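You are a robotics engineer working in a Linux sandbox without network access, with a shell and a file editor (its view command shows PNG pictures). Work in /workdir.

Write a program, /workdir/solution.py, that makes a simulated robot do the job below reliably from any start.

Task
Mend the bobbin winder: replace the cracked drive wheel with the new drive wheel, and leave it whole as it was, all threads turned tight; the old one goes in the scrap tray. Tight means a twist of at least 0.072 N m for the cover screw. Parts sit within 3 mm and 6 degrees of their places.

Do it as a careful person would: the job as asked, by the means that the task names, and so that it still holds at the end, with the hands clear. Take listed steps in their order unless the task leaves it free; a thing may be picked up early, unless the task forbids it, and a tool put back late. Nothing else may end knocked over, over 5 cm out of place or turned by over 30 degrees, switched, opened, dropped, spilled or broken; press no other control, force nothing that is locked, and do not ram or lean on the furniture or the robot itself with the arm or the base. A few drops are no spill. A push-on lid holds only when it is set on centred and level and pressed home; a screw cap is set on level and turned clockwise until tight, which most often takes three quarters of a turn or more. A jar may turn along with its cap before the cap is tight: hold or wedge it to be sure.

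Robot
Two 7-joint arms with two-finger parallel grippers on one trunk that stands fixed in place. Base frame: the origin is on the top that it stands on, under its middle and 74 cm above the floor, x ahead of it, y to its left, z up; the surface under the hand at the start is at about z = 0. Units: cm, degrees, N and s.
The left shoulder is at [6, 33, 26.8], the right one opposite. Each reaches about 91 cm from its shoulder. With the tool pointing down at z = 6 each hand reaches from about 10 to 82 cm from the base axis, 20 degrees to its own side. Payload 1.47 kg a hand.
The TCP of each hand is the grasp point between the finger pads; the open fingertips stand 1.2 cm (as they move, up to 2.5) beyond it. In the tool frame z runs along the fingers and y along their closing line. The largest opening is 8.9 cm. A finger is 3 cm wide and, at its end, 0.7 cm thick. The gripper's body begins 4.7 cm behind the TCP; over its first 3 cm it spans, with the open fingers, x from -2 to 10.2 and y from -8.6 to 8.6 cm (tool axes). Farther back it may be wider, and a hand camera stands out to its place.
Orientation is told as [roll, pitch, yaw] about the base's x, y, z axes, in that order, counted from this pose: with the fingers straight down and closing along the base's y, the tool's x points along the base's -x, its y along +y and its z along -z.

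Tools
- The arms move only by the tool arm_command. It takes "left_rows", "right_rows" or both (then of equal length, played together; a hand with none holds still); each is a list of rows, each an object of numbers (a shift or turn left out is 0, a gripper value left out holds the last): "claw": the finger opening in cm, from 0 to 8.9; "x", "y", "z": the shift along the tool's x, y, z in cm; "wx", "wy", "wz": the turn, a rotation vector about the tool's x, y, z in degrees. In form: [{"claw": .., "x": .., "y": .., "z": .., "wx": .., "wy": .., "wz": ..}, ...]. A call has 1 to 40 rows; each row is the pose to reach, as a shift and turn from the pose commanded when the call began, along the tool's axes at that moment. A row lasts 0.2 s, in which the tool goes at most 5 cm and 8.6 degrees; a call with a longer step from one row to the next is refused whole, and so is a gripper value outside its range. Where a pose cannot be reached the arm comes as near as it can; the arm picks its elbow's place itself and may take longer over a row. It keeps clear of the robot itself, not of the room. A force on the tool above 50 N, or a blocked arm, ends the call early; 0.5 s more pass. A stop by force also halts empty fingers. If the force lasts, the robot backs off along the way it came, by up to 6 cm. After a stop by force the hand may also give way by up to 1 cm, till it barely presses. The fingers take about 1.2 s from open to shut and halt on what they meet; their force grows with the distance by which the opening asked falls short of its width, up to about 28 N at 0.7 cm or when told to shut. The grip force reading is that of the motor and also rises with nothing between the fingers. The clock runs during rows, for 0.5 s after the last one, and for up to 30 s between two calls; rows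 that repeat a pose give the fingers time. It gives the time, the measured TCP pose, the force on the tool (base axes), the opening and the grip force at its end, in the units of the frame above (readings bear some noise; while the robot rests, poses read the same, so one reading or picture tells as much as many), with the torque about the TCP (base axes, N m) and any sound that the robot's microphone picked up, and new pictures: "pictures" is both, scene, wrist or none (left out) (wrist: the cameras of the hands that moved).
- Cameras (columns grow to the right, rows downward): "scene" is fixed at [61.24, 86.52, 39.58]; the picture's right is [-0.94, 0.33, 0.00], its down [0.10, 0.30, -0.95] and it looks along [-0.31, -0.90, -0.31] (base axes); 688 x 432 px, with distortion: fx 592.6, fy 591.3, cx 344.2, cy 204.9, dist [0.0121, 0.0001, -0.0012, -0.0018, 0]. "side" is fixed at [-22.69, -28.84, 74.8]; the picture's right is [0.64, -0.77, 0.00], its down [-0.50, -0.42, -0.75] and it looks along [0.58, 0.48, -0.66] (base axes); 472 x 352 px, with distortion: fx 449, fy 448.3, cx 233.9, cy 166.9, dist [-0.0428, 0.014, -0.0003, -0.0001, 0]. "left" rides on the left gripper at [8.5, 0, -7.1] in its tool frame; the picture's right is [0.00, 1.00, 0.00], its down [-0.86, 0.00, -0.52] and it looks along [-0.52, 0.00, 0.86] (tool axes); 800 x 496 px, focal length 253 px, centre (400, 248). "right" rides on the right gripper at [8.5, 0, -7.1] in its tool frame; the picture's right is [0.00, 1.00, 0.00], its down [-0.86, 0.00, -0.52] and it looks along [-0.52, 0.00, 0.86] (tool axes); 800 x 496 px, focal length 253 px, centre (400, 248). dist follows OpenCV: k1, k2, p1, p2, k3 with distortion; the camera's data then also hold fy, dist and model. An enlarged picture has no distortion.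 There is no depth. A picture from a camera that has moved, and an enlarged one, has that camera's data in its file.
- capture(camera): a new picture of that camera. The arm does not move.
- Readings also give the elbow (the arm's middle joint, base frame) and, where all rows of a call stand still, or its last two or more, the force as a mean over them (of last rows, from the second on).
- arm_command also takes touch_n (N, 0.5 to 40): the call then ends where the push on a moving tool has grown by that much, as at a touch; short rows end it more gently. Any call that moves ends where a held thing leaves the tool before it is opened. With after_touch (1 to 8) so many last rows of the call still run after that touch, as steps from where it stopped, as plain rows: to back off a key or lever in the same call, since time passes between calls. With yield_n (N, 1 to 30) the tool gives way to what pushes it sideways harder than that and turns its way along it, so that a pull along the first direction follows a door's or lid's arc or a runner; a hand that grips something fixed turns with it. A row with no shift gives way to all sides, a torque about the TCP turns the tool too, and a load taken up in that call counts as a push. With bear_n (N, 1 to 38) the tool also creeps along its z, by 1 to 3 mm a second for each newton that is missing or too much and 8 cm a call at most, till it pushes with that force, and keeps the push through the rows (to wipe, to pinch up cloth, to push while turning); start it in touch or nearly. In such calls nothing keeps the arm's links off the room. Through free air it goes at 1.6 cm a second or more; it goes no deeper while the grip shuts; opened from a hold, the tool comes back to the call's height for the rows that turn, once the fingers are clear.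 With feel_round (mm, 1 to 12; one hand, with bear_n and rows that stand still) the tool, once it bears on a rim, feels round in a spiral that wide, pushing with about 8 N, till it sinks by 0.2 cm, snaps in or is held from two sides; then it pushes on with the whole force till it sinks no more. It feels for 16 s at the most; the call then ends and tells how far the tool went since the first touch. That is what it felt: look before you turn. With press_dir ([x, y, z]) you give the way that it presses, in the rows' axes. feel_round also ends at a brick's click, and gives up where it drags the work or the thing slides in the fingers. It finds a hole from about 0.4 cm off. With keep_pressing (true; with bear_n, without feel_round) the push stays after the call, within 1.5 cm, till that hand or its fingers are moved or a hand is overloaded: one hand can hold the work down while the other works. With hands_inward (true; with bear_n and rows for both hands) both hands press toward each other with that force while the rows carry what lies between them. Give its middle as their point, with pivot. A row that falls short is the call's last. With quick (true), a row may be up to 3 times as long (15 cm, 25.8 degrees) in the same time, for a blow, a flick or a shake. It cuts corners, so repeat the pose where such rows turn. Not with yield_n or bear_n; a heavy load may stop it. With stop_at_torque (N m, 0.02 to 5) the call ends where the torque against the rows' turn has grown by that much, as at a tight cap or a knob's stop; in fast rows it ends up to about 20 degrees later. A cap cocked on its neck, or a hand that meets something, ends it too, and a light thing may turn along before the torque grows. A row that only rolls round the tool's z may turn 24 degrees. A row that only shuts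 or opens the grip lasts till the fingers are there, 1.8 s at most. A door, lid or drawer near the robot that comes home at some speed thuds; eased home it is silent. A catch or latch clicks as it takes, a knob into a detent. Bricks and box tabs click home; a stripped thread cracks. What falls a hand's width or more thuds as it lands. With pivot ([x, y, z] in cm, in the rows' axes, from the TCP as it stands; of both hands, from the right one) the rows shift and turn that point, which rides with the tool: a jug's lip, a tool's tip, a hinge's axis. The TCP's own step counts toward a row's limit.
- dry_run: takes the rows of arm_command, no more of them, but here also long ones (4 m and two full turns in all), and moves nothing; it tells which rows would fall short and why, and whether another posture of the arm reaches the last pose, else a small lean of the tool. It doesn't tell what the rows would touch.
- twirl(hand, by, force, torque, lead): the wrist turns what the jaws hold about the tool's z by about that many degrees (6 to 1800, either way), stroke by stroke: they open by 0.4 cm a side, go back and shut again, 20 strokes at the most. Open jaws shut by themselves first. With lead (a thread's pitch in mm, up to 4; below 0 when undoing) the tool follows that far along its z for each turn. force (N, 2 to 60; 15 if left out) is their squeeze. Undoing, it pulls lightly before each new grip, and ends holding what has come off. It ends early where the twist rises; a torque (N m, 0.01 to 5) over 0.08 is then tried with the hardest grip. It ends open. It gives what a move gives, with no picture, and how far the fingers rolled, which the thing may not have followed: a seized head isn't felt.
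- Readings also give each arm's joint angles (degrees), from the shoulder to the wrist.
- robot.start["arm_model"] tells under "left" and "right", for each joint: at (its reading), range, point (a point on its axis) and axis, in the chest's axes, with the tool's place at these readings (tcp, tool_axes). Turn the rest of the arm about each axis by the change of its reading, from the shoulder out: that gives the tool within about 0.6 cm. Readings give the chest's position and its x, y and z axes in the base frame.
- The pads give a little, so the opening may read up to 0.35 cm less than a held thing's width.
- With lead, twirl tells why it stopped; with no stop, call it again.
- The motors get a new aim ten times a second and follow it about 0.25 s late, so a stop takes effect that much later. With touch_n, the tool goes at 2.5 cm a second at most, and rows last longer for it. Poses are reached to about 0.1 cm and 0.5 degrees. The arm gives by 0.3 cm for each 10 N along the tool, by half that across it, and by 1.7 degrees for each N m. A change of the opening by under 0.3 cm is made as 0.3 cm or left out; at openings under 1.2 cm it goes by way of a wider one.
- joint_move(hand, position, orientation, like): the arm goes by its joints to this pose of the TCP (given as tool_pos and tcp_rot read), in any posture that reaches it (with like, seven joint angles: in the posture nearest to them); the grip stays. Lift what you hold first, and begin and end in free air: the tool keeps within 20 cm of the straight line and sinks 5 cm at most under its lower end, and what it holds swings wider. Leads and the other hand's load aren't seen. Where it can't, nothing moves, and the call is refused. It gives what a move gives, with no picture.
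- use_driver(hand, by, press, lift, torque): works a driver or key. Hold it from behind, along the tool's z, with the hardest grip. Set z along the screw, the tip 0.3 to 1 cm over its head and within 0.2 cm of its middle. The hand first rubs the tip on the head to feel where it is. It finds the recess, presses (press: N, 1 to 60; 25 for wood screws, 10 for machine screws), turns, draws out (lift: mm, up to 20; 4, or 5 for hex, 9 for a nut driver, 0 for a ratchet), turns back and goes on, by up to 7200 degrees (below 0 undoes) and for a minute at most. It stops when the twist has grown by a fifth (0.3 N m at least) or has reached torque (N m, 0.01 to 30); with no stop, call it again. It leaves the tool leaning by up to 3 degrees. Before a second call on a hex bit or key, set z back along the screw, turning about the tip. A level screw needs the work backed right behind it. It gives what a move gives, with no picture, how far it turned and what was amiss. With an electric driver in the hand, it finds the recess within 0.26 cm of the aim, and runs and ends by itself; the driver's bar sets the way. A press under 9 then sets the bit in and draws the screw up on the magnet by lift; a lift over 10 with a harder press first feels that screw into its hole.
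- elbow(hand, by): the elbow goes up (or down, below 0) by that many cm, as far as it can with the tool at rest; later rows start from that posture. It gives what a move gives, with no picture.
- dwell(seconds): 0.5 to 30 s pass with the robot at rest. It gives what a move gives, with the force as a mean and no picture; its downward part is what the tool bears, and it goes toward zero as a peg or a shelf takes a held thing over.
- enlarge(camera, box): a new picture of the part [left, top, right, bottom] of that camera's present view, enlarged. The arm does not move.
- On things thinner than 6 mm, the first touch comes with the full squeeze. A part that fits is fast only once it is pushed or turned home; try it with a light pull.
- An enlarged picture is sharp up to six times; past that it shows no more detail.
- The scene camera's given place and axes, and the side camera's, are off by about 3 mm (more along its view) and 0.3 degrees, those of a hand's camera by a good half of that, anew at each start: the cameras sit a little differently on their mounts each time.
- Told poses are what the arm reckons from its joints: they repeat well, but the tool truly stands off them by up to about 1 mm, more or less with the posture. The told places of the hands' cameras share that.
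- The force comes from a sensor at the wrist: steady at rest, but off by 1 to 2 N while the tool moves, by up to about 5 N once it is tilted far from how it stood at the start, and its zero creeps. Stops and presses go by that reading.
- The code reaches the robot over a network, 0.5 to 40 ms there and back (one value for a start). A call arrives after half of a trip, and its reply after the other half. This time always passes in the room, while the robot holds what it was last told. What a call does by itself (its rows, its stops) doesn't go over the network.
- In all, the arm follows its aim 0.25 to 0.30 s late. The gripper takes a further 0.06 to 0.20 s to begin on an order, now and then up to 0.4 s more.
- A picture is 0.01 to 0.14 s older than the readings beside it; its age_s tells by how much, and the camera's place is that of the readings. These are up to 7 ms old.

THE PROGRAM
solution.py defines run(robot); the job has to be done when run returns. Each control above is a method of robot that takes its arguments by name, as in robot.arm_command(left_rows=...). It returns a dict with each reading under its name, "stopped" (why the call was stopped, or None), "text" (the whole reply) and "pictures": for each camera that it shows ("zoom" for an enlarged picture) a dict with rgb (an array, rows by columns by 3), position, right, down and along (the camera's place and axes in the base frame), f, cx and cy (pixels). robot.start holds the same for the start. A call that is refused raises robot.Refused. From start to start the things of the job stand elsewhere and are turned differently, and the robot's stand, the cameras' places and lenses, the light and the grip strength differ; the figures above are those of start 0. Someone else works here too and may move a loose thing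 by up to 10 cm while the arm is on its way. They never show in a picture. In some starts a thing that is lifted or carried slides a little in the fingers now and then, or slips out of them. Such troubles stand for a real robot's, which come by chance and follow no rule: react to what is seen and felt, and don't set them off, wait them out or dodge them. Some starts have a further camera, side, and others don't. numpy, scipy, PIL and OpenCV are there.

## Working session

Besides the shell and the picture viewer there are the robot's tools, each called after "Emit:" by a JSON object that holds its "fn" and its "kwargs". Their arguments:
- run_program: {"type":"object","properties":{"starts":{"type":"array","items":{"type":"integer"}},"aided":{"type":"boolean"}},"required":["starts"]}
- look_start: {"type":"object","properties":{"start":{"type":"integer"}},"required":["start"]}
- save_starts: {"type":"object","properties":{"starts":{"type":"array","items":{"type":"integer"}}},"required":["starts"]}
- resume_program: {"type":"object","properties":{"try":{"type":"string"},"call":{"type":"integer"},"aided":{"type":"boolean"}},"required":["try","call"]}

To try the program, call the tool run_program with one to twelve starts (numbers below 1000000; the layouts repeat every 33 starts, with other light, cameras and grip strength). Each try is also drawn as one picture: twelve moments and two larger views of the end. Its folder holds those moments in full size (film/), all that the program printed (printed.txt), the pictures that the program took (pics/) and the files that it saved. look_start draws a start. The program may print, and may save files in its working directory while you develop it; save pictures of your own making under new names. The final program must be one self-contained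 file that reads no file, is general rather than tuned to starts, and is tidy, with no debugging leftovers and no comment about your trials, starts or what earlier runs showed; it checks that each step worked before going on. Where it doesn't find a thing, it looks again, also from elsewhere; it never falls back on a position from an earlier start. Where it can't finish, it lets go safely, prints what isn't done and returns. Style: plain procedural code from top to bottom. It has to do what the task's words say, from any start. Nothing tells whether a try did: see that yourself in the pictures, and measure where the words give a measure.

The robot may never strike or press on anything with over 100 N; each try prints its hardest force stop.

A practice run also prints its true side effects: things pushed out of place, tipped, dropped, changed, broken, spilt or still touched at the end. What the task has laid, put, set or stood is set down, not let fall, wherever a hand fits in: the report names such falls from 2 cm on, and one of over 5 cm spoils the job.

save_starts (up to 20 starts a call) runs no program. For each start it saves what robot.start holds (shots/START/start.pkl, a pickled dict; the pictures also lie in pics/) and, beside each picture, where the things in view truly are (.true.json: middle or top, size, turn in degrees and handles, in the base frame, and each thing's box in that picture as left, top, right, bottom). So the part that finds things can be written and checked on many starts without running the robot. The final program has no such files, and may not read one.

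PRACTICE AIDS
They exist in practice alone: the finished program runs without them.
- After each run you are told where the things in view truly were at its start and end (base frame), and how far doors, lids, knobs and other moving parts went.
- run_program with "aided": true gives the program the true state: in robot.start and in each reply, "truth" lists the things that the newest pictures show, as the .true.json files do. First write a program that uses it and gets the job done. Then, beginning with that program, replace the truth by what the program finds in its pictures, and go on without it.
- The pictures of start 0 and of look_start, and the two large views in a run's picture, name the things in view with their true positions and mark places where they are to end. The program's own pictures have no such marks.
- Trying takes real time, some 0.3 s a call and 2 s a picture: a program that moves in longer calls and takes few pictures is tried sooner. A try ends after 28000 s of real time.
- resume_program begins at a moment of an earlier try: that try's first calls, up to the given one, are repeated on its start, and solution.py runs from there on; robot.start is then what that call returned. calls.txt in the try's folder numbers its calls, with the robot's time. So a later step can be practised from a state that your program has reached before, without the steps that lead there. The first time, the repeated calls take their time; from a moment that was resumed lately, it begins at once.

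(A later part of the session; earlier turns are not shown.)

```bash
cd /workdir && sed -n 1,345p src/p4.py
```

```text
# ---------------------------------------------------------------- looking

def wide_view(hand='right'):
    call('capture', camera=hand)
    return dict(now['pictures'][hand], hand=hand, fingers=fingers(*tool_pose()))


def close_up(names, margin=0.8):
    """An enlarged picture of these things, from the right hand's camera."""
    eye, axes = compose(tool_pose(), (LENS_PLACE, LENS_AXES))
    points = outlines([name for name in names if name != 'body'], eye)[0]
    points = np.vstack([points + margin * side * axis for axis in axes.T[:2] for side in (-1, 1)])
    size = np.array([800, 496])
    pixels = np.clip(project(dict(eye=eye, axes=axes, f=253.0, middle=size / 2), points), 0, size)
    low, high = pixels.min(0), pixels.max(0)
    half = size / 2 * max(1 / 5, *(high - low) / size)
    middle = np.clip((low + high) / 2, half, size - half)
    call('enlarge', camera='right', box=np.round(np.r_[middle - half, middle + half]).astype(int).tolist())
    return dict(now['pictures']['zoom'], hand='right', fingers=fingers(*tool_pose()))


def slacks_of(name):
    """How far a thing, and each part on it, may be off the pose that is noted for it."""
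    slacks = {name: (0.4, 0.4, 0.02, 0, 0, 3 * (name in HEADINGS))}
    for part in family(name)[1:]:
        lean = 2 * (part == 'driver')
        loose = (0.04, 0.04, 0.2 if part in SCREWS else 0.03, lean, lean, 0.5 * (part == 'cover'))
        slacks[part] = FIXED if part == 'body' else loose
    return dict(slacks, mount=mount_slack.copy())


def best_fit(picture, slacks, starts, enough=GOOD_MATCH):
    """Fit from one first shift after another, until the edges match well. Returns the share and the changes."""
    best = 0.0, None
    for start in starts:
        changes, shares = fit([picture], slacks, np.array(start, float))
        if shares['all'] > best[0]:
            best = shares['all'], changes
        if best[0] > enough:
            break
    return best


def measure(name, **looser):
    """Measure a thing and the parts on it, if it is about where it is thought to be."""
    slacks = dict(slacks_of(name), **looser)
    share, changes = best_fit(close_up(slacks), slacks, NUDGES)
    if share > FAIR_MATCH:
        adopt(changes)
    return share > FAIR_MATCH


def spot(name, pictures, middle, reach):
    """Find a thing by its colours, near the middle."""
    score, pose = max((search([picture], name, middle, reach) for picture in pictures), key=lambda hit: hit[0])
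    if score > 0.2:
        attach(name, 'table', pose)
    return score > 0.2


def locate(name):
    """Measure a thing from where the hand is, or else look around for it."""
    if name in SHAPE and measure(name):
        return True
    return spot(name, [wide_view()], pose_of(name)[0], 16) and (name not in SHAPE or measure(name))


def lookout(azimuth, out, roll=0.0, height=40.0, hand='right'):
    return BASE[hand] + spin(azimuth)[:, 0] * out + height * UP, attitude(azimuth + 180 + roll, 12)


def hunt(name):
    """Look for a thing from high up: first around its last place, then all over the table."""
    at = pose_of(name)[0]
    azimuth, out = heading(at - BASE['right']), np.clip(span(at, BASE['right']), 26, 60)
    nearby = [(azimuth, out, roll, 28) for roll in (0, -80, 80)]
    for view in nearby + LOOKOUTS:
        if route('right', lookout(*view)):
            travel([lookout(*view)])
            if spot(name, [wide_view()], at, 25 if view in nearby else 60):
                return
    raise Mishap(f'the {name} is nowhere to be seen')


def approach(target, goal, options, opening, rise, back=0.0):
    """Choose how to get at the target, go over it and measure it. Returns the chosen option."""
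    for _ in range(5):
        option = choose(options(), goal, opening, target, rise)
        before, (at, axes) = pose_of(target)[0], raised(goal(*option), rise)
        arm = at + back * spin(yaw_of(axes))[:, 0] - before
        travel(((before + spin(angle) @ arm, spin(angle) @ axes) for angle in (0, 45, -45, 90, -90, 135, -135)),
               claw=None if in_hand() else opening)
        if not locate(target):
            hunt(target)
        elif span(before, pose_of(target)[0]) < 1.2 and has_room(goal(*option), opening, target):
            return option
    raise Mishap(f'cannot get a good look at the {target}')


def check_hold():
    """Measure how the held thing sits in the fingers."""
    name = in_hand()
    picture, yaw = close_up([name], 2.0 if name == 'driver' else 1.0), 1.5 * (name == 'cover')
    depth = BULK[name][0][2] - GRIP[name][1]
    shifts = [(x, 0, z) for x in (0, 0.4, -0.4) for z in (0, -0.3, 0.3, -0.6, 0.6, 1.0, 1.4, 1.9, 2.5) if z < depth]
    share, changes = best_fit(picture, {name: (0.6, 0.15, 1.5, 0.7, 6, yaw)}, shifts, 0.88)
    if name != 'driver':
        firm = best_fit(picture, {name: (0.2, 0.15, 0.03, 0.7, 1.5, yaw)}, [ZERO])
        share, changes = firm if firm[0] > share - 0.06 else (share, changes)
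    if share < (GOOD_MATCH if name == 'driver' else FAIR_MATCH):
        raise Mishap(f'cannot see how the {name} sits in the fingers')
    adopt(changes)


def survey():
    """Find everything on the table, and move the left hand out of the way."""
    for hand in BASE:
        aim[hand] = tool_pose(hand)
        move(raised(aim[hand], max(0, 34 - aim[hand][0][2])), hand)
    azimuth = max(-42, heading(aim['left'][0] - BASE['left']))
    travel((lookout(azimuth, out, hand='left') for out in (32, 36, 28)), 'left')
    views[:] = [wide_view('left')]
    wanted = ['winder', 'tray', 'stand', 'new wheel']
    for view in LOOKOUTS:
        if wanted and route('right', lookout(*view)):
            travel([lookout(*view)])
            views.append(wide_view())
            wanted = [name for name in wanted if not spot(name, views[-2:], (28, -10), 50)]
    if wanted:
        raise Mishap('cannot see the ' + ' or the '.join(wanted))
    find_leaflet()
    where['driver'] = 'stand', SEAT['driver'] * UP, LEVEL
    where['body'] = 'winder', ZERO, LEVEL
    for name in ('old wheel', 'cover', 'collar', 'bobbin'):
        where[name] = 'winder', SEAT[name] * UP, LEVEL
    for name, x in SCREWS.items():
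        where[name] = 'winder', np.array([x, 0, HEAD_TIGHT]), LEVEL
    rest_left()


def find_leaflet():
    """Find the leaflet; the wall runs close behind it, along the table like the screwdriver's stand."""
    first = [dict(now['robot'].start['pictures'][hand], hand=hand) for hand in BASE]
    score, (at, axes) = search(views + first, 'leaflet', (30, -10), 50)
    if score < 0.15:
        raise Mishap('cannot see where the leaflet stands')
    attach('leaflet', 'table', (at, axes))
    along = spin(square_to('stand', heading(axes[:, 0])))
    corners = [at + axes @ [x, 19.3, 0] for x in (-21, 21)]
    attach('wall', 'table', (max(corners, key=lambda corner: corner @ along[:, 1]), along))


def rest_left():
    """Take the left hand to where it is least in the way."""
    def crowding(pose):
        return sum(max(0, 33 - span(pose[0], pose_of(name)[0])) for name in ('winder', 'tray', 'new wheel'))
    rests = [lookout(azimuth, 30, 0, 42, 'left') for azimuth in range(-50, 61, 10)]
    travel(sorted((pose for pose in rests if has_room(pose, 12, 'winder')), key=crowding), 'left', 0)


def calibrate():
    """Learn how the right camera sits on its mount, by looking at the winder from three sides."""
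    def goal(yaw, lean):
        return at_height(pose_of('winder')[0], 18), attitude(yaw, lean)
    middle, _ = approach('winder', goal, lambda: stances(pose_of('winder')[0]), 8.8, 0)
    slacks = slacks_of('winder')
    pictures = [close_up(slacks)]
    for side in (1, -1):
        travel(goal(middle + side * angle, 0) for angle in (115, 90, 60, 30, 0))
        pictures.append(close_up(slacks))
    changes, shares = fit(pictures, slacks)
    if shares['all'] < FAIR_MATCH:
        raise Mishap('the winder does not look the same from all sides')
    adopt(changes)
    mount_slack[:] = 0


# ---------------------------------------------------------------- taking and putting

def upright(axes):
    """The lean of these axes, without their yaw."""
    return axes @ spin(-heading(axes[:, 0]))


def yaws_on(name, *angles):
    """Yaws of the hand at these angles to a thing's length, either way round."""
    return [heading(pose_of(name)[1][:, 0]) + half + angle for half in (0, 180) for angle in angles]


def square_to(name, yaw):
    return min(yaws_on(name, 0), key=lambda other: abs(wrap(other - yaw)))


def grasp_pose(name, yaw, lean=0.0):
    at, axes = pose_of(name)
    width, height, _ = GRIP[name]
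    tool = upright(axes) @ attitude(square_to(name, yaw) if name == 'cover' else yaw, lean)
    point = np.array([-0.7 * np.sign(lean), 0, fingertip(width)])
    return at + axes[:, 2] * (height + 0.8 * abs(np.sin(np.radians(lean)))) - tool @ point, tool


def carry_pose(at, yaw, lean=0.0):
    """The tool's pose that brings the foot of the held thing to this place."""
    foot = at + 2.2 * abs(np.sin(np.radians(lean))) * UP, spin(yaw) @ turn([0, lean, 0])
    return compose(foot, inverse(where[in_hand()][1:]))


def grip(name, pose):
    """Come down round a thing from above and take hold of it."""
    width, height, _ = GRIP[name]
    over = BULK[name][0][2] - height + 0.6
    travel([raised(pose, over + 2.5)])
    make_reachable(pose)
    if move(raised(pose, over)) or move(pose, shift=0.5, touch_n=5):
        raise Mishap(f'the fingers met something on the way to the {name}')
    set_claw(0)
    if abs(now['right_width'] - width) > 0.4:
        raise Mishap(f'the fingers did not close on the {name}')
    at, axes = pose_of(name)
    attach(name, 'hand', (at, upright(axes) @ spin(yaw_of(tool_pose()[1]))))


def let_go(name, support, pose):
    """Open the fingers, draw them off, and look whether the thing has stayed where it was put."""
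    attach(name, support, pose)
    set_claw(GRIP[name][2])
    move(raised(aim['right'], BULK[name][0][2] - GRIP[name][1] + 4))
    if best_fit(close_up([name]), {name: (0.4, 0.4, 0.2, 2, 2, 3 * (name == 'cover'))}, NUDGES)[0] < FAIR_MATCH:
        raise Mishap(f'the {name} has not stayed where it was put')


def take(name):
    """Pick a thing up, from the winder, from the stand or from the table."""
    support = where[name][0]
    target = support if support in ('winder', 'stand') else name

    def options():
        at = pose_of(name)[0]
        if name in ('cover', 'driver'):
            return stances(at, (0,), yaws_on(name, 0) if name == 'cover' else yaws_on(name, 0, 90))
        if support == 'winder':
            return stances(at, (0,), yaws_on(support, 0, -25, 25)) if 'wheel' in name else stances(at)
        return stances(at, (0, -12, 12, -22, 22, -32))

    def goal(yaw, lean):
        return grasp_pose(name, yaw, lean)
    yaw, lean = approach(target, goal, options, GRIP[name][2], 6.5 if name in ('bobbin', 'collar') else 8.0)
    pose = pose_of(name)
    grip(name, goal(yaw, lean))
    clear = {'winder': SPINDLE_TIP, 'stand': STAND_TOP}.get(support, 1.0) + 1.2
    if move(raised(aim['right'], clear - pose[0][2]), shift=0.5, touch_n=12):
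        now['stuck'] = name
        move(goal(yaw, lean))
        let_go(name, support, pose)
        raise Mishap(f'the {name} does not come free')
    if name == 'cover':
        for part, x in SCREWS.items():
            where[part] = 'cover', np.array([x, 0, HEAD_TIGHT - SEAT['cover']]), LEVEL
    if lean:
        park(name)
        take(name)


def set_down(name, pose, support, floor):
    travel([raised(pose, 2.2)])
    make_reachable(raised(pose, -0.3))
    move(raised(pose, -0.5), shift=0.25, touch_n=3)
    at, axes = pose_of(name)
    let_go(name, support, (at_height(at, floor), spin(heading(axes[:, 0]))))


def park(name):
    """Set the held thing down on a free part of the table."""
    options = [(at, *stance) for at in free_spots(6.0 if name == 'cover' else 2.2) for stance in stances(at)[:5]]
    option = choose(options, carry_pose, GRIP[name][2], name, 5.0)
    set_down(name, carry_pose(*option), 'table', 0.0)


def scrap(name):
    """Lay the held thing in the middle of the scrap tray."""
    def goal(yaw, lean):
        return carry_pose(at_height(pose_of('tray')[0], TRAY_FLOOR), yaw, lean)
    option = approach('tray', goal, lambda: stances(pose_of('tray')[0], (0, -12, 12, -22, 22)), GRIP[name][2], 14.0)
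    set_down(name, goal(*option), 'tray', TRAY_FLOOR)


def feel_in(goal, slack):
    """Lower the held thing to within the slack of its goal; where it catches, feel round for the way on."""
    for _ in range(3):
        move((at_height(aim['right'][0], goal[0][2] - 0.3), goal[1]), shift=0.2, touch_n=4)
        if tool_pose()[0][2] > goal[0][2] + slack:
            play('right', [aim['right']] * 4, bear_n=9, feel_round=3)
        if tool_pose()[0][2] < goal[0][2] + slack:
            return


def screws_to_posts():
    """Look at the held cover over the winder.

    Gives for each screw the way from its hole to its post, how far its head is off the hole, and how clearly it shows.
    """
    slacks = {'winder': (0.2, 0.2, 0.1, 0.5, 0.5, 1), 'body': FIXED, 'cover': (0.1, 0.05, 0.03, 0.3, 0.7, 0.5)}
    share, changes = best_fit(close_up(['cover']), slacks, 0.4 * np.array(NUDGES), 0.9)
    if share < FAIR_MATCH:
        raise Mishap('cannot see how the cover lies over the winder')
    at, axes = pose_of('winder', changes)
    posts = [at + axes @ [x, 0, POST_TOP] for x in SCREWS.values()]
    found = []
    for name in SCREWS:
        head, axes = pose_of(name, changes)
        way = min((post - head + SCREW_LENGTH * axes[:, 2] for post in posts), key=np.linalg.norm)
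        found.append((way, *best_shift(close_up([name]), name, grid(ROUND, 0.36, 0.015).reshape(-1, 3), changes)))
    adopt({'winder': changes['winder'] * (1, 1, 0, 0, 0, 1)})
    return map(np.array, zip(*found))


def screws_enter(clearness):
    """Creep down with the cover for as long as both screws are seen to stay upright. Returns whether they got in."""
    for _ in range(8):
        move(raised(aim['right'], -0.12), shift=0.04)
        ways, offs, after = screws_to_posts()
        if max(map(span, ways, offs)) > 0.27 or np.any(after - 1 < 0.72 * (clearness - 1)):
            return False
        if ways[:, 2].min() > 0.27:
            return True
    return False


def lower_cover(goal):
    """Line up the cover's screws with their posts, let them enter, and set the cover down."""
    if move(raised(goal, 1.15), shift=0.2, touch_n=4) and aim['right'][0][2] > goal[0][2] + 1.6:
        raise Mishap('the cover catches on its way down')
    for count in range(20):
        ways, offs, clearness = screws_to_posts()
        way = (ways - 0.3 * offs).mean(0)
        line = pose_of('first screw')[0] - pose_of('second screw')[0]
        swing = wrap(heading(line + ways[0] - ways[1]) - heading(line))
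        over = aim['right'][0] + way + 0.18 * UP, spin(swing * (abs(swing) > 0.3)) @ aim['right'][1]
        lined_up = span(way, ZERO) < 0.04 + 0.004 * count and abs(swing) < 0.5 + 0.04 * count and way[2] > -0.35
        if lined_up and screws_enter(clearness):
            pose = at_height(aim['right'][0], goal[0][2]), aim['right'][1]
            move(raised(pose, 0.25), shift=0.03)
            move(raised(pose, -0.3), shift=0.1, touch_n=7)
            return
        play('right', [raised(aim['right'], 0.4)] + [raised(over, z) for z in (0.5, 0.5, 0.3, 0.15, 0)])
```

```bash
cd /workdir && sed -n 345,680p src/p4.py
```

```text
        play('right', [raised(aim['right'], 0.4)] + [raised(over, z) for z in (0.5, 0.5, 0.3, 0.15, 0)])
    raise Mishap('the screws do not enter their posts')


def seat(name):
    """Put the held part onto the spindle, or the screwdriver into its stand."""
    support, top = ('stand', STAND_TOP) if name == 'driver' else ('winder', SPINDLE_TIP)

    def options():
        angles = {'cover': (0,), 'new wheel': (0, -25, 25)}.get(name, range(0, 180, 20))
        return stances(pose_of(support)[0], (0,), yaws_on(support, *angles))

    def goal(yaw, _):
        return carry_pose(at_height(pose_of(support)[0], SEAT[name]), square_to(support, yaw) if name == 'cover' else yaw)
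    entry = top - SEAT[name]
    option = approach(support, goal, options, GRIP[name][2], entry + 4, {'cover': 9, 'new wheel': 2.5}.get(name, 0))
    travel([raised(goal(*option), entry + 2.5)])
    check_hold()
    move(raised(goal(*option), entry + 1))
    slack = {'collar': 1.0, 'driver': 1.0, 'cover': 0.7}.get(name, 0.35)
    make_reachable(raised(goal(*option), -0.5))
    if name == 'cover':
        lower_cover(goal(*option))
    else:
        feel_in(goal(*option), slack)
    at, axes = pose_of(name)
    if at[2] - SEAT[name] > slack:
        raise Mishap(f'the {name} does not go down to its seat')
    let_go(name, support, (at_height(pose_of(support)[0], at[2] if name == 'collar' else SEAT[name]),
                           pose_of(support)[1] if name == 'cover' else spin(heading(axes[:, 0]))))
    if name == 'cover':
        for part, x in SCREWS.items():
            where[part] = 'winder', np.array([x, 0, HEAD_FREE]), LEVEL
            unwound[part] = THREAD


# ---------------------------------------------------------------- the collar

def way_to_hold(angle, yaw):
    """Poses of the leaning left hand, from beside the winder till its shut fingers are on the cover."""
    at, axes = pose_of('winder')
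    tool = attitude(yaw, -45)
    hold = at + axes @ spin(angle) @ [4.3, 0, 8.4] - tool @ [1.5, 0, fingertip(0)]
    return [(hold + spin(yaw) @ [-back, 0, up], tool) for back, up in ((8, 5), (4, 3.5), (0, 1.5), (0, 0))]


def pull_plans():
    """Ways for the left hand to hold the winder down that leave the right hand room to pull.

    Each is the left hand's way, the right hand's stance, and where the right hand waits meanwhile.
    """
    at, axes = pose_of('winder')
    holds = [(angle, veer, heading(axes[:, 0]) + angle + veer + 180)
             for angle in (28, -28, 152, -152) for veer in (0, -20, 20, -40, 40, -55, 55)]

    def effort(hold):
        _, veer, yaw = hold
        return abs(abs(roll_at('left', at, yaw)) - 135) + 0.5 * abs(roll_at('right', at, yaw + 180)) + 1.2 * abs(veer)
    for angle, _, yaw in sorted(holds, key=effort):
        way = way_to_hold(angle, yaw)
        left = all(has_room(pose, 0, 'winder') for pose in way) and route('left', way[0], way[1:])
        for stance in stances(at, (0,), yaw + np.arange(140, 221, 10)) if left else ():
            pose = grasp_pose('collar', *stance)
            left_tips = (carried(hand_points(0)[0], way[3:]) - pose[0]) @ pose[1]
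            right = (box_distance(left_tips, ROUND, (1.5, 3.3)).min() > 0.45 and has_room(pose, 4.8, 'winder')
                     and route('right', raised(pose, 10), [pose]))
            if right and reachable(('left', left + way[1:]), ('right', right + [pose])):
                yield way, stance, aim['right']
            elif right and reachable(('right', right), ('left', left + way[1:]), ('right', [pose])):
                yield way, stance, right[-1]


def pull_collar():
    """Pull the collar off the spindle while the left hand holds the winder down."""
    def goal(yaw, lean):
        return grasp_pose('collar', yaw, lean)
    azimuth = heading(pose_of('winder')[0] - BASE['right'])
    travel(lookout(azimuth - aside, 36, 0, 28) for aside in (60, 45, 30))
    way, stance, waiting = pick(pull_plans(), 'the left hand cannot get at the winder to hold it down')
    travel([waiting], claw=GRIP['collar'][2])
    travel(way[:1], 'left')
    try:
        if play('left', steps(aim['left'], way[1:3])):
            raise Mishap('the left hand was stopped on its way to the winder')
        move(raised(way[3], -0.6), 'left', 0.3, touch_n=4)
        play('left', [aim['left']] * 10, bear_n=30, keep_pressing=True, press_dir=(-UP @ way[3][1]).tolist())
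        if np.linalg.norm(tool_pose('left')[0] - way[3][0]) > 0.8 or force('left')[2] < 20:
            raise Mishap('the left hand does not bear on the cover')
        grip('collar', goal(*approach('winder', goal, lambda: [stance], GRIP['collar'][2], 10.0)))
        move(raised(aim['right'], 3.8), shift=0.25)
        if pose_of('collar')[0][2] < SPINDLE_TIP:
            raise Mishap('the collar does not come off')
        move(raised(aim['right'], 6))
    finally:
        move(raised(aim['left'], 2.5), 'left')
        play('left', steps(aim['left'], way[1::-1]))
    travel([waiting])
    rest_left()


def press_collar():
    """Press the collar home with the fingertips."""
    def goal(yaw, lean):
        return at_height(pose_of('winder')[0], pose_of('collar')[0][2] + 0.89 + fingertip(1.2)), attitude(yaw, lean)
    option = approach('winder', goal, lambda: stances(pose_of('winder')[0]), 1.3, 6.0)
    move(raised(goal(*option), 0.8))
    move(raised(goal(*option), -1.0), shift=0.2, touch_n=4)
    play('right', [aim['right']] * 14, bear_n=38)
    move(raised(goal(*option), 6.0), claw=4.8)
    where['collar'] = 'winder', SEAT['collar'] * UP, LEVEL
    if not measure('winder', collar=(0.01, 0.01, 0.4, 0, 0, 0)) or where['collar'][1][2] > SEAT['collar'] + 0.15:
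        raise Mishap('the collar is not home')


# ---------------------------------------------------------------- the screws

def turning(goal, first, last, rise=0.0):
    """Poses that turn the hand about a screw from one yaw to another, and rise by so much on the way."""
    shares = np.linspace(0, 1, int(abs(last - first) / 23) + 2)[1:]
    return [raised(goal(first + share * (last - first), 0), share * rise) for share in shares]


def roll(poses, claw=None):
    """Set the fingers, if an opening is given, and then turn the hand through these poses."""
    stopped = play('right', [aim['right']] * (claw is not None) + steps(aim['right'], poses, 6, 25), claw, quick=True)
    if stopped and SLIPPED not in stopped:
        raise Mishap('the hand was stopped while it turned a screw')


def go_over(name, goal):
    """Bring the hand over a screw, with its wrist free to turn either way. Returns its yaw."""
    def options():
        at = pose_of(name)[0]
        return sorted(stances(at), key=lambda stance: abs(roll_at('right', at, stance[0])))
    yaw, _ = approach('winder', goal, options, GRIP[in_hand() or name][2], 3.5)
    call('elbow', hand='right', by=30)
    return yaw


def head_is_up(name):
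    """Look whether a screw's head stands off the cover, and note that."""
    where[name] = 'winder', np.array([SCREWS[name], 0, (HEAD_TIGHT + HEAD_FREE) / 2]), LEVEL
    if not measure('winder', **{name: FIXED}):
        raise Mishap('the winder has moved')
    shifts = np.vstack([grid(ROUND, 0.04, 0.02).reshape(-1, 3) + z * UP for z in np.arange(-0.3, 0.31, 0.04)])
    is_up = best_shift(close_up([name]), name, shifts)[0][2] > 0
    where[name] = 'winder', np.array([SCREWS[name], 0, HEAD_FREE if is_up else HEAD_TIGHT]), LEVEL
    return is_up


def spin_screw(name, target):
    """Turn a screw with the fingertips, stroke after stroke, until it is unwound by the target angle."""
    width, _, opening = GRIP[name]
    way, shift = 1 if target > 0 else -1, np.zeros(3)

    def goal(yaw, _):
        return at_height(pose_of(name)[0], COVER_TOP + fingertip(opening)) + shift, attitude(yaw)
    yaw = go_over(name, goal)
    move(raised(goal(yaw, 0), 1.3))
    move(raised(goal(yaw, 0), -0.4), shift=0.15, touch_n=3)
    shift[2] = aim['right'][0][2] - 0.02 - goal(yaw, 0)[0][2]
    if abs(shift[2]) > 0.25:
        raise Mishap(f'the fingers do not get down round the {name}')
    first, last = (yaw + side * next((by for by in (120, 90, 60, 30)
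                                      if reachable(('right', turning(goal, yaw, yaw + side * (by + 10))))), 0)
                   for side in (-way, way))
    for _ in range(40):
        end = yaw + way * np.clip(way * (target - unwound[name]), 0, way * (last - yaw))
        for poses, claw in (([], 0), (turning(goal, yaw, end, PITCH * (end - yaw) / 360), None)):
            roll(poses, claw)
            held = abs(now['right_width'] - width) < 0.2
            shift[:2] += held * (tool_pose()[0] - goal(yaw, 0)[0])[:2]
        end = (yaw + end) / 2 + wrap(yaw_of(tool_pose()[1]) - (yaw + end) / 2)
        unwound[name] += (end - yaw) * (1 if held else 0.5)
        if way * (target - unwound[name]) < 20:
            break
        roll([raised(pose, 0.2) for pose in turning(goal, end, first)] + [goal(first, 0)], opening)
        yaw = first
    set_claw(opening)
    move(raised(aim['right'], 3.5))
    if head_is_up(name) != (way > 0):
        unwound[name] = 0 if way > 0 else THREAD
        raise Mishap(f'the {name} does not turn with the fingers')


def drive(name, angle):
    """Turn a screw with the screwdriver by this angle at most, or in till it is tight. Returns the last twist."""
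    def goal(yaw, _):
        return carry_pose(pose_of(name)[0], yaw)

    def twist():
        return now['right_wrist_torque'][2] - twist_at_rest

    def turn_by(by):
        roll([raised(goal(heading(pose_of('driver')[1][:, 0]) + by, 0), -RECESS - PRESS)])
    yaw = go_over(name, goal)
    check_hold()
    travel([raised(goal(yaw - angle / 4, 0), 1.2)])
    twist_at_rest = now['right_wrist_torque'][2]
    move(raised(goal(yaw - angle / 4, 0), -RECESS - PRESS), shift=0.2, touch_n=4)
    if pose_of('driver')[0][2] > pose_of(name)[0][2] + 0.25:
        raise Mishap(f'the screwdriver does not get down to the {name}')
    turned = 0
    while turned < abs(angle) and twist() < TIGHT:
        by = 4 if twist() > 0.06 else 10
        turn_by(by * np.sign(angle))
        turned += by
    reached = twist()
    for _ in range(10):
        if abs(twist()) > 0.035:    # a twisted tip sticks in the screw
            turn_by(3 * np.sign(twist()))
    if move(raised(aim['right'], 0.5), shift=0.15) or move(raised(aim['right'], 3.5), shift=0.3, touch_n=6):
        raise Mishap(f'the screwdriver sticks in the {name}')
    return reached


def undo(name):
    """Turn a screw out of its thread, and leave it standing in the cover. A stiff one needs the screwdriver first."""
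    if now['mishaps'] and not unwound[name]:
        get('driver')
        drive(name, 160)
        get(None)
    spin_screw(name, THREAD + 120)


def run_in(name):
    spin_screw(name, -60)


def tighten(name):
    if drive(name, -160) < TIGHT:
        raise Mishap(f'the {name} is not tight yet')


# ---------------------------------------------------------------- the job

def get(name):
    """Have this thing in the hand, or nothing. Where the cover was still fast, undo its screws further first."""
    if in_hand() not in (name, None):
        put_away()
    if now.pop('stuck', None) == 'cover':
        for part in SCREWS:
            unwound[part] -= 360
            attempt(None, undo, part)
    if name == 'collar' and where[name][0] == 'winder':
        pull_collar()
    elif in_hand() != name:
        take(name)


def put_away():
    (seat if in_hand() == 'driver' else park)(in_hand())


def recover():
    """After a mishap: get the right hand clear, and take a fresh hold of what it has."""
    name = in_hand()
    if not name:
        set_claw(min(8.8, now['right_width'] + 3))
    move(raised(aim['right'], 5.0), touch_n=10)
    if name and name != 'driver':
        park(name)
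    if 'body' in where and aim['left'][0][2] < 30:
        travel(lookout(azimuth, 36, 0, 28) for azimuth in (0, -20, 20, -40))
        rest_left()


def attempt(thing, action, part=None):
    """Take a thing and do something with it; after a mishap, try again."""
    for count in range(TRIES):
        now['mishaps'] = count
        try:
            get(thing)
            return action(*filter(None, [part or thing]))
        except Mishap as mishap:
            if count == TRIES - 1:
                raise
            print(f'Trying again: {mishap}.')
            try:
                recover()
            except Mishap as another:
                print(f'Also, {another}.')


def give_up():
    """Put down what the right hand holds, and take the hand clear."""
    for put in (seat, park) if in_hand() == 'driver' else (park, park):
        try:
            if in_hand():
                put(in_hand())
        except Mishap as mishap:
            print(f'Also, {mishap}.')
    if in_hand():
        move(raised(aim['right'], -pose_of(in_hand())[0][2]), shift=0.5, touch_n=4)
        set_claw(GRIP[in_hand()][2])
        attach(in_hand(), 'table')
    move(raised(aim['right'], 8.0), touch_n=10)


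STEPS = [
    ('find the things', None, survey),
    ('measure the winder', None, calibrate),
    ('take the bobbin off', 'bobbin', park),
    ('pull the collar off', 'collar', park),
    ('undo the first screw', None, undo, 'first screw'),
    ('undo the second screw', None, undo, 'second screw'),
    ('take the cover off', 'cover', park),
    ('lay the cracked wheel in the scrap tray', 'old wheel', scrap),
    ('fit the new wheel', 'new wheel', seat),
    ('put the cover on', 'cover', seat),
    ('run the first screw in', None, run_in, 'first screw'),
    ('run the second screw in', None, run_in, 'second screw'),
    ('tighten the first screw', 'driver', tighten, 'first screw'),
    ('tighten the second screw', 'driver', tighten, 'second screw'),
    ('put the screwdriver back', 'driver', seat),
    ('put the collar on', 'collar', seat),
    ('press the collar home', None, press_collar),
    ('put the bobbin on', 'bobbin', seat),
]


def run(robot):
    now.update(robot.start, robot=robot)
    for k, (_, *step) in enumerate(STEPS):
        try:
            attempt(*step)
        except Mishap as mishap:
            give_up()
            print(f'Stopped: {mishap}. Not done:', '; '.join(later[0] for later in STEPS[k:]) + '.')
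            return
    move(raised(aim['right'], 8.0))
    print('The bobbin winder is mended.')
```

```bash
cd /workdir; cat fs.sh lg.sh; cat ed.py; ls runs | tail -20; nproc; free -g
```

```text
#!/bin/bash
# compact view: fs.sh run t0 t1 [width]
./lg.sh $1 $2 $3 400 | grep -v " fit " | sed -E 's/\[hardest.*//; s/^ *([0-9]+)\.[0-9]/\1/; s/touch_n: /t/; s/stopped in row/row/; s/ T / T/; s/ w / w/; s/ el / e/; s/ J7 / J/; s/\(held \((.*)\)\)/h\1/' | cut -c1-${4:-170}
#!/bin/bash
# lg.sh run_start from_time to_time [width]
awk -v a=$2 -v b=$3 '$1+0>=a && $1+0<=b' runs/$1/log.txt | grep -v ' OFF ' | sed -e "s/{'quick': True}/Q/; s/array//g; s/'//g; s/  */ /g; s/, / /g; s/\[ /[/g; s/first screw/s1/g; s/second screw/s2/g; s/(right hand): //" | cut -c1-${4:-190}
def sub(f,*pairs):
    s=open(f).read()
    for a,b in zip(pairs[::2],pairs[1::2]):
        assert s.count(a)==1,(f,s.count(a),a)
        s=s.replace(a,b)
    open(f,'w').write(s)
def func(f,name,new):
    import re
    s=open(f).read(); i=s.index('\ndef '+name+'(')+1
    m=re.search(r'\n\n\n(?=\S)|\n\n\n\Z',s[i:]); j=i+m.start() if m else len(s)
    open(f,'w').write(s[:i]+new.strip('\n')+s[j:] if new else s[:i]+s[j+3:])
035_start18
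036_start18
037_start18
038_start14
039_start7
040_start7
041_start7
042_start7
043_start15
043_start16
043_start18
043_start4
044_start16
044_start18
044_start20
044_start21
044_start22
044_start23
044_start27
044_start30
2
               total        used        free      shared  buff/cache   available
Mem:               3           0           3           0           0           3
Swap:              0           0           0
```

```bash
cd /workdir && ./fs.sh 044_start30 0 40 | head -40; echo ------; ./fs.sh 044_start20 235 275 | head -60
```

```text
0 #0 STEP None survey ()
1 #1 l 2 [52.38 37.3 33.99] [0.0 -0.1 0.0] F [-0.1 0.0 -0.2] T0.0 w8.88 e49 J-153 
1 #2 r 1 [38.55 -7.1 33.99] [-0.2 -0.4 0.3] F [0.5 0.2 0.3] T-0.01 w8.88 e56 J-141 
4 #4 l 10 Q [37.8 35.92 39.97] [0.0 12.0 -174.6] F [-0.2 0.1 -0.2] T-0.02 w8.88 e52 J18 
7 #8 r 10 Q [37.99 -32.99 39.98] [-0.2 11.8 179.8] F [0.3 0.4 -0.4] T-0.02 w8.88 e53 J-1 
7 #9 search winder 001_wide 0.17 [16.7 1.3 0. ] -44
7 #9 search winder 002_wide 0.29 [16.7 1.92 0. ] -48
7 #9 search tray 001_wide 0.81 [26.15 25.1 0. ] 102
7 #9 search tray 002_wide 0.61 [25.78 25.1 0. ] 102
7 #9 search stand 001_wide 0.66 [31.81 -19.52 0. ] -88
7 #9 search stand 002_wide 0.5 [31.43 -19.91 0. ] -88
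7 #9 search new wheel 001_wide 0.32 [2.6 -14.6 0. ] 0
7 #9 search new wheel 002_wide 0.39 [2.4 -15. 0. ] 0
7 #9 search leaflet 004_wide 0.8 [59. 11. 0.] 81
7 #9 MISHAP <run_path>.Mishap: the left hand cannot get there
7 #11 truth [(in winder [18.7 -0.3 5.5] -48.0 0) (ive wheel [2.3 -14.5 1.1] -156.0 0) (eel cover [16.7 1.9 6.9] -48.0 0) (bobbin [16.7 1.9 10.0] -48.0 0) (in collar [16.7
13 #12 r 1 [38.03 -32.97 40.03] [-0.1 11.8 -179.9] F [0.4 0.5 -0.2] T-0.02 w8.88 e53 J-1 
15 #13 r 2 {t10} [37.99 -32.97 45.0] [-0.1 11.8 -180.0] F [0.3 0.2 -0.1] T-0.01 w8.88 e54 J-1 
16 #14 l 1 [37.88 35.93 40.03] [0.0 12.1 -174.7] F [-0.1 -0.2 -0.2] T0.0 w8.88 e52 J18 
17 #15 r 1 [37.99 -32.97 44.99] [-0.1 11.8 -180.0] F [0.1 0.1 -0.1] T-0.01 w8.88 e54 J-1 
17 #15 MISHAP <run_path>.Mishap: the left hand cannot get there
17 #17 truth [(in winder [18.7 -0.3 5.5] -48.0 0) (ive wheel [2.3 -14.5 1.1] -156.0 0) (eel cover [16.7 1.9 6.9] -48.0 0) (bobbin [16.7 1.9 10.0] -48.0 0) (in collar [16.
18 #18 r 1 [37.99 -32.97 44.99] [-0.1 11.8 -180.0] F [0.1 0.2 0.0] T-0.01 w8.88 e54 J-1 
20 #19 r 2 {t10} [37.97 -32.98 49.97] [-0.1 11.9 179.9] F [0.1 0.5 -0.1] T-0.02 w8.88 e55 J0 
21 #20 l 1 [37.88 35.93 40.03] [0.0 12.1 -174.7] F [0.0 0.0 -0.1] T-0.01 w8.88 e52 J18 
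22 #21 r 1 [37.96 -32.98 49.95] [-0.1 11.8 179.9] F [0.0 0.2 -0.1] T-0.01 w8.88 e55 J0 
22 #21 MISHAP <run_path>.Mishap: the left hand cannot get there
22 #23 truth [(in winder [18.7 -0.3 5.5] -48.0 0) (ive wheel [2.3 -14.5 1.1] -156.0 0) (eel cover [16.7 1.9 6.9] -48.0 0) (bobbin [16.7 1.9 10.0] -48.0 0) (in collar [16.
23 #24 r 1 [37.96 -32.98 49.95] [-0.1 11.8 179.9] F [0.0 0.4 -0.1] T-0.02 w8.88 e55 J0 
25 #25 r 2 {t10} [37.93 -33.0 54.95] [-0.2 11.8 179.9] F [0.1 0.1 -0.2] T-0.01 w8.88 e56 J0 
26 #26 l 1 [37.88 35.93 40.03] [0.0 12.1 -174.7] F [0.0 -0.1 -0.2] T-0.01 w8.88 e52 J18 
27 #27 r 1 [37.92 -33.0 54.96] [-0.2 11.8 179.9] F [0.2 0.2 -0.2] T-0.02 w8.88 e56 J0 
31 #28 r 2 {t10} [37.94 -32.95 63.01] [-0.2 11.8 179.7] F [0.3 0.2 -0.2] T-0.01 w8.88 e57 J0 
31 #28 END [0]
------
235 #171 r 1 Q [13.32 14.05 10.9] [0.1 0.1 -140.2] F [1.0 -1.3 3.1] T0.01 w0.87 e54 J49 
238 #172 r 11 Q [13.32 14.04 10.92] [-0.1 -0.2 100.1] F [0.9 0.1 0.3] T0.01 w0.87 e50 J-170 
242 #173 r 13 Q [13.35 14.06 10.92] [0.0 0.0 -140.1] F [0.1 0.5 1.5] T0.01 w1.95 e54 J49 
243 #174 r 1 Q [13.29 14.04 10.92] [0.0 0.0 -140.1] F [0.8 1.3 2.5] T0.01 w0.87 e54 J49 
245 #175 r 11 Q [13.3 14.06 10.93] [0.0 -0.1 98.1] F [0.7 0.9 0.2] T0.0 w0.87 e50 J-168 
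247 #176 r 1 [13.29 14.03 10.91] [0.0 -0.1 98.1] F [0.5 -0.6 0.3] T0.0 w1.95 e50 J-168 
247 #177 r 1 [13.24 13.99 14.34] [0.0 -0.2 98.0] F [0.8 -0.1 0.0] T0.02 w1.95 e51 J-168 
247 #178 measured winder True [13.71 9.88 0. ] -83.4 [9.22 9.03] [(in winder [14.1 6.7 5.5] -84.0 0) (ive wheel [18.9 -16.9 1.1] 166.0 0) (eel cover [13.6 9.8 7.0] -84.0 
247 #179 HEAD s2 [0. -0.02 0.22] 1.5 [(ver screw [13.2 14.0 8.5] 35.0 0)]
247 #179 STEP cover park ()
247 #180 unreachable [(r 13)] [13.63 9.93 8.62] -84 (row 11: the arm would meet the other arm; short by 0.2 cm and 11.0 degrees; another postu
247 #181 unreachable [(r 22)] [13.63 9.93 8.62] -264 (row 10: the arm would meet the other arm; short by 0.1 cm and 11.0 degrees; another postu
247 #181 MISHAP <run_path>.Mishap: the hand cannot get at the winder
247 #183 truth [(in winder [14.1 6.7 5.5] -84.0 0) (ive wheel [18.9 -16.9 1.1] 166.0 0) (eel cover [13.6 9.8 7.0] -84.0 0) (bobbin [28.7 9.9 0.6] -103.0 0) (ver screw [13
249 #184 r 1 [13.24 13.99 14.36] [0.0 -0.2 98.1] F [0.7 0.1 0.3] T0.02 w4.96 e50 J-168 
252 #185 r 2 {t10} [13.29 14.02 19.4] [0.0 -0.1 98.0] F [0.4 0.1 -0.1] T0.01 w4.96 e51 J-168 
252 #186 unreachable [(r 11)] [13.63 9.93 8.62] -84 (row 9: the arm would meet the other arm; short by 0.4 cm and 14.0 degrees; another postur
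252 #187 unreachable [(r 20)] [13.63 9.93 8.62] -264 (row 8: the arm would meet the other arm; short by 0.3 cm and 21.0 degrees; another postur
252 #187 MISHAP <run_path>.Mishap: the hand cannot get at the winder
252 #189 truth [(in winder [14.1 6.7 5.5] -84.0 0) (ive wheel [18.9 -16.9 1.1] 166.0 0) (eel cover [13.6 9.8 7.0] -84.0 0) (bobbin [28.7 9.9 0.6] -103.0 0) (ver screw [13
253 #190 r 1 [13.29 14.02 19.39] [0.0 -0.1 98.1] F [0.4 0.2 0.1] T0.01 w7.97 e51 J-168 
256 #191 r 2 {t10} [13.31 14.05 24.4] [0.1 -0.1 98.1] F [0.8 -0.1 0.1] T0.02 w7.97 e50 J-168 
256 #192 unreachable [(r 11)] [13.63 9.93 8.62] -84 (row 3: the arm would meet the other arm; short by 0.6 cm and 12.0 degrees; another postur
256 #193 unreachable [(r 20)] [13.63 9.93 8.62] -264 (row 3: the arm would meet the other arm; short by 0.5 cm and 21.0 degrees; another postur
256 #193 MISHAP <run_path>.Mishap: the hand cannot get at the winder
256 #195 truth [(in winder [14.1 6.7 5.5] -84.0 0) (ive wheel [18.9 -16.9 1.1] 166.0 0) (eel cover [13.6 9.8 7.0] -84.0 0) (bobbin [28.7 9.9 0.6] -103.0 0) (ver screw [13
257 #196 r 1 [13.3 14.05 24.4] [0.1 -0.1 98.1] F [0.6 -0.1 0.1] T0.01 w8.77 e50 J-168 
259 #197 r 2 {t10} [13.23 14.08 29.35] [0.1 -0.1 98.1] F [0.7 -0.3 0.4] T0.01 w8.77 e51 J-169 
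259 #198 unreachable [(r 11)] [13.63 9.93 8.62] -84 (row 3: the arm would meet the other arm; short by 0.8 cm and 11.0 degrees; another postur
259 #199 unreachable [(r 20)] [13.63 9.93 8.62] -264 (row 3: the arm would meet the other arm; short by 0.6 cm and 14.0 degrees; another postur
263 #200 r 2 {t10} [13.24 14.07 37.39] [0.0 -0.2 98.1] F [0.4 -0.3 0.3] T0.02 w8.77 e51 J-170 
263 #200 END [0 13 21 37 80 165 248]
```

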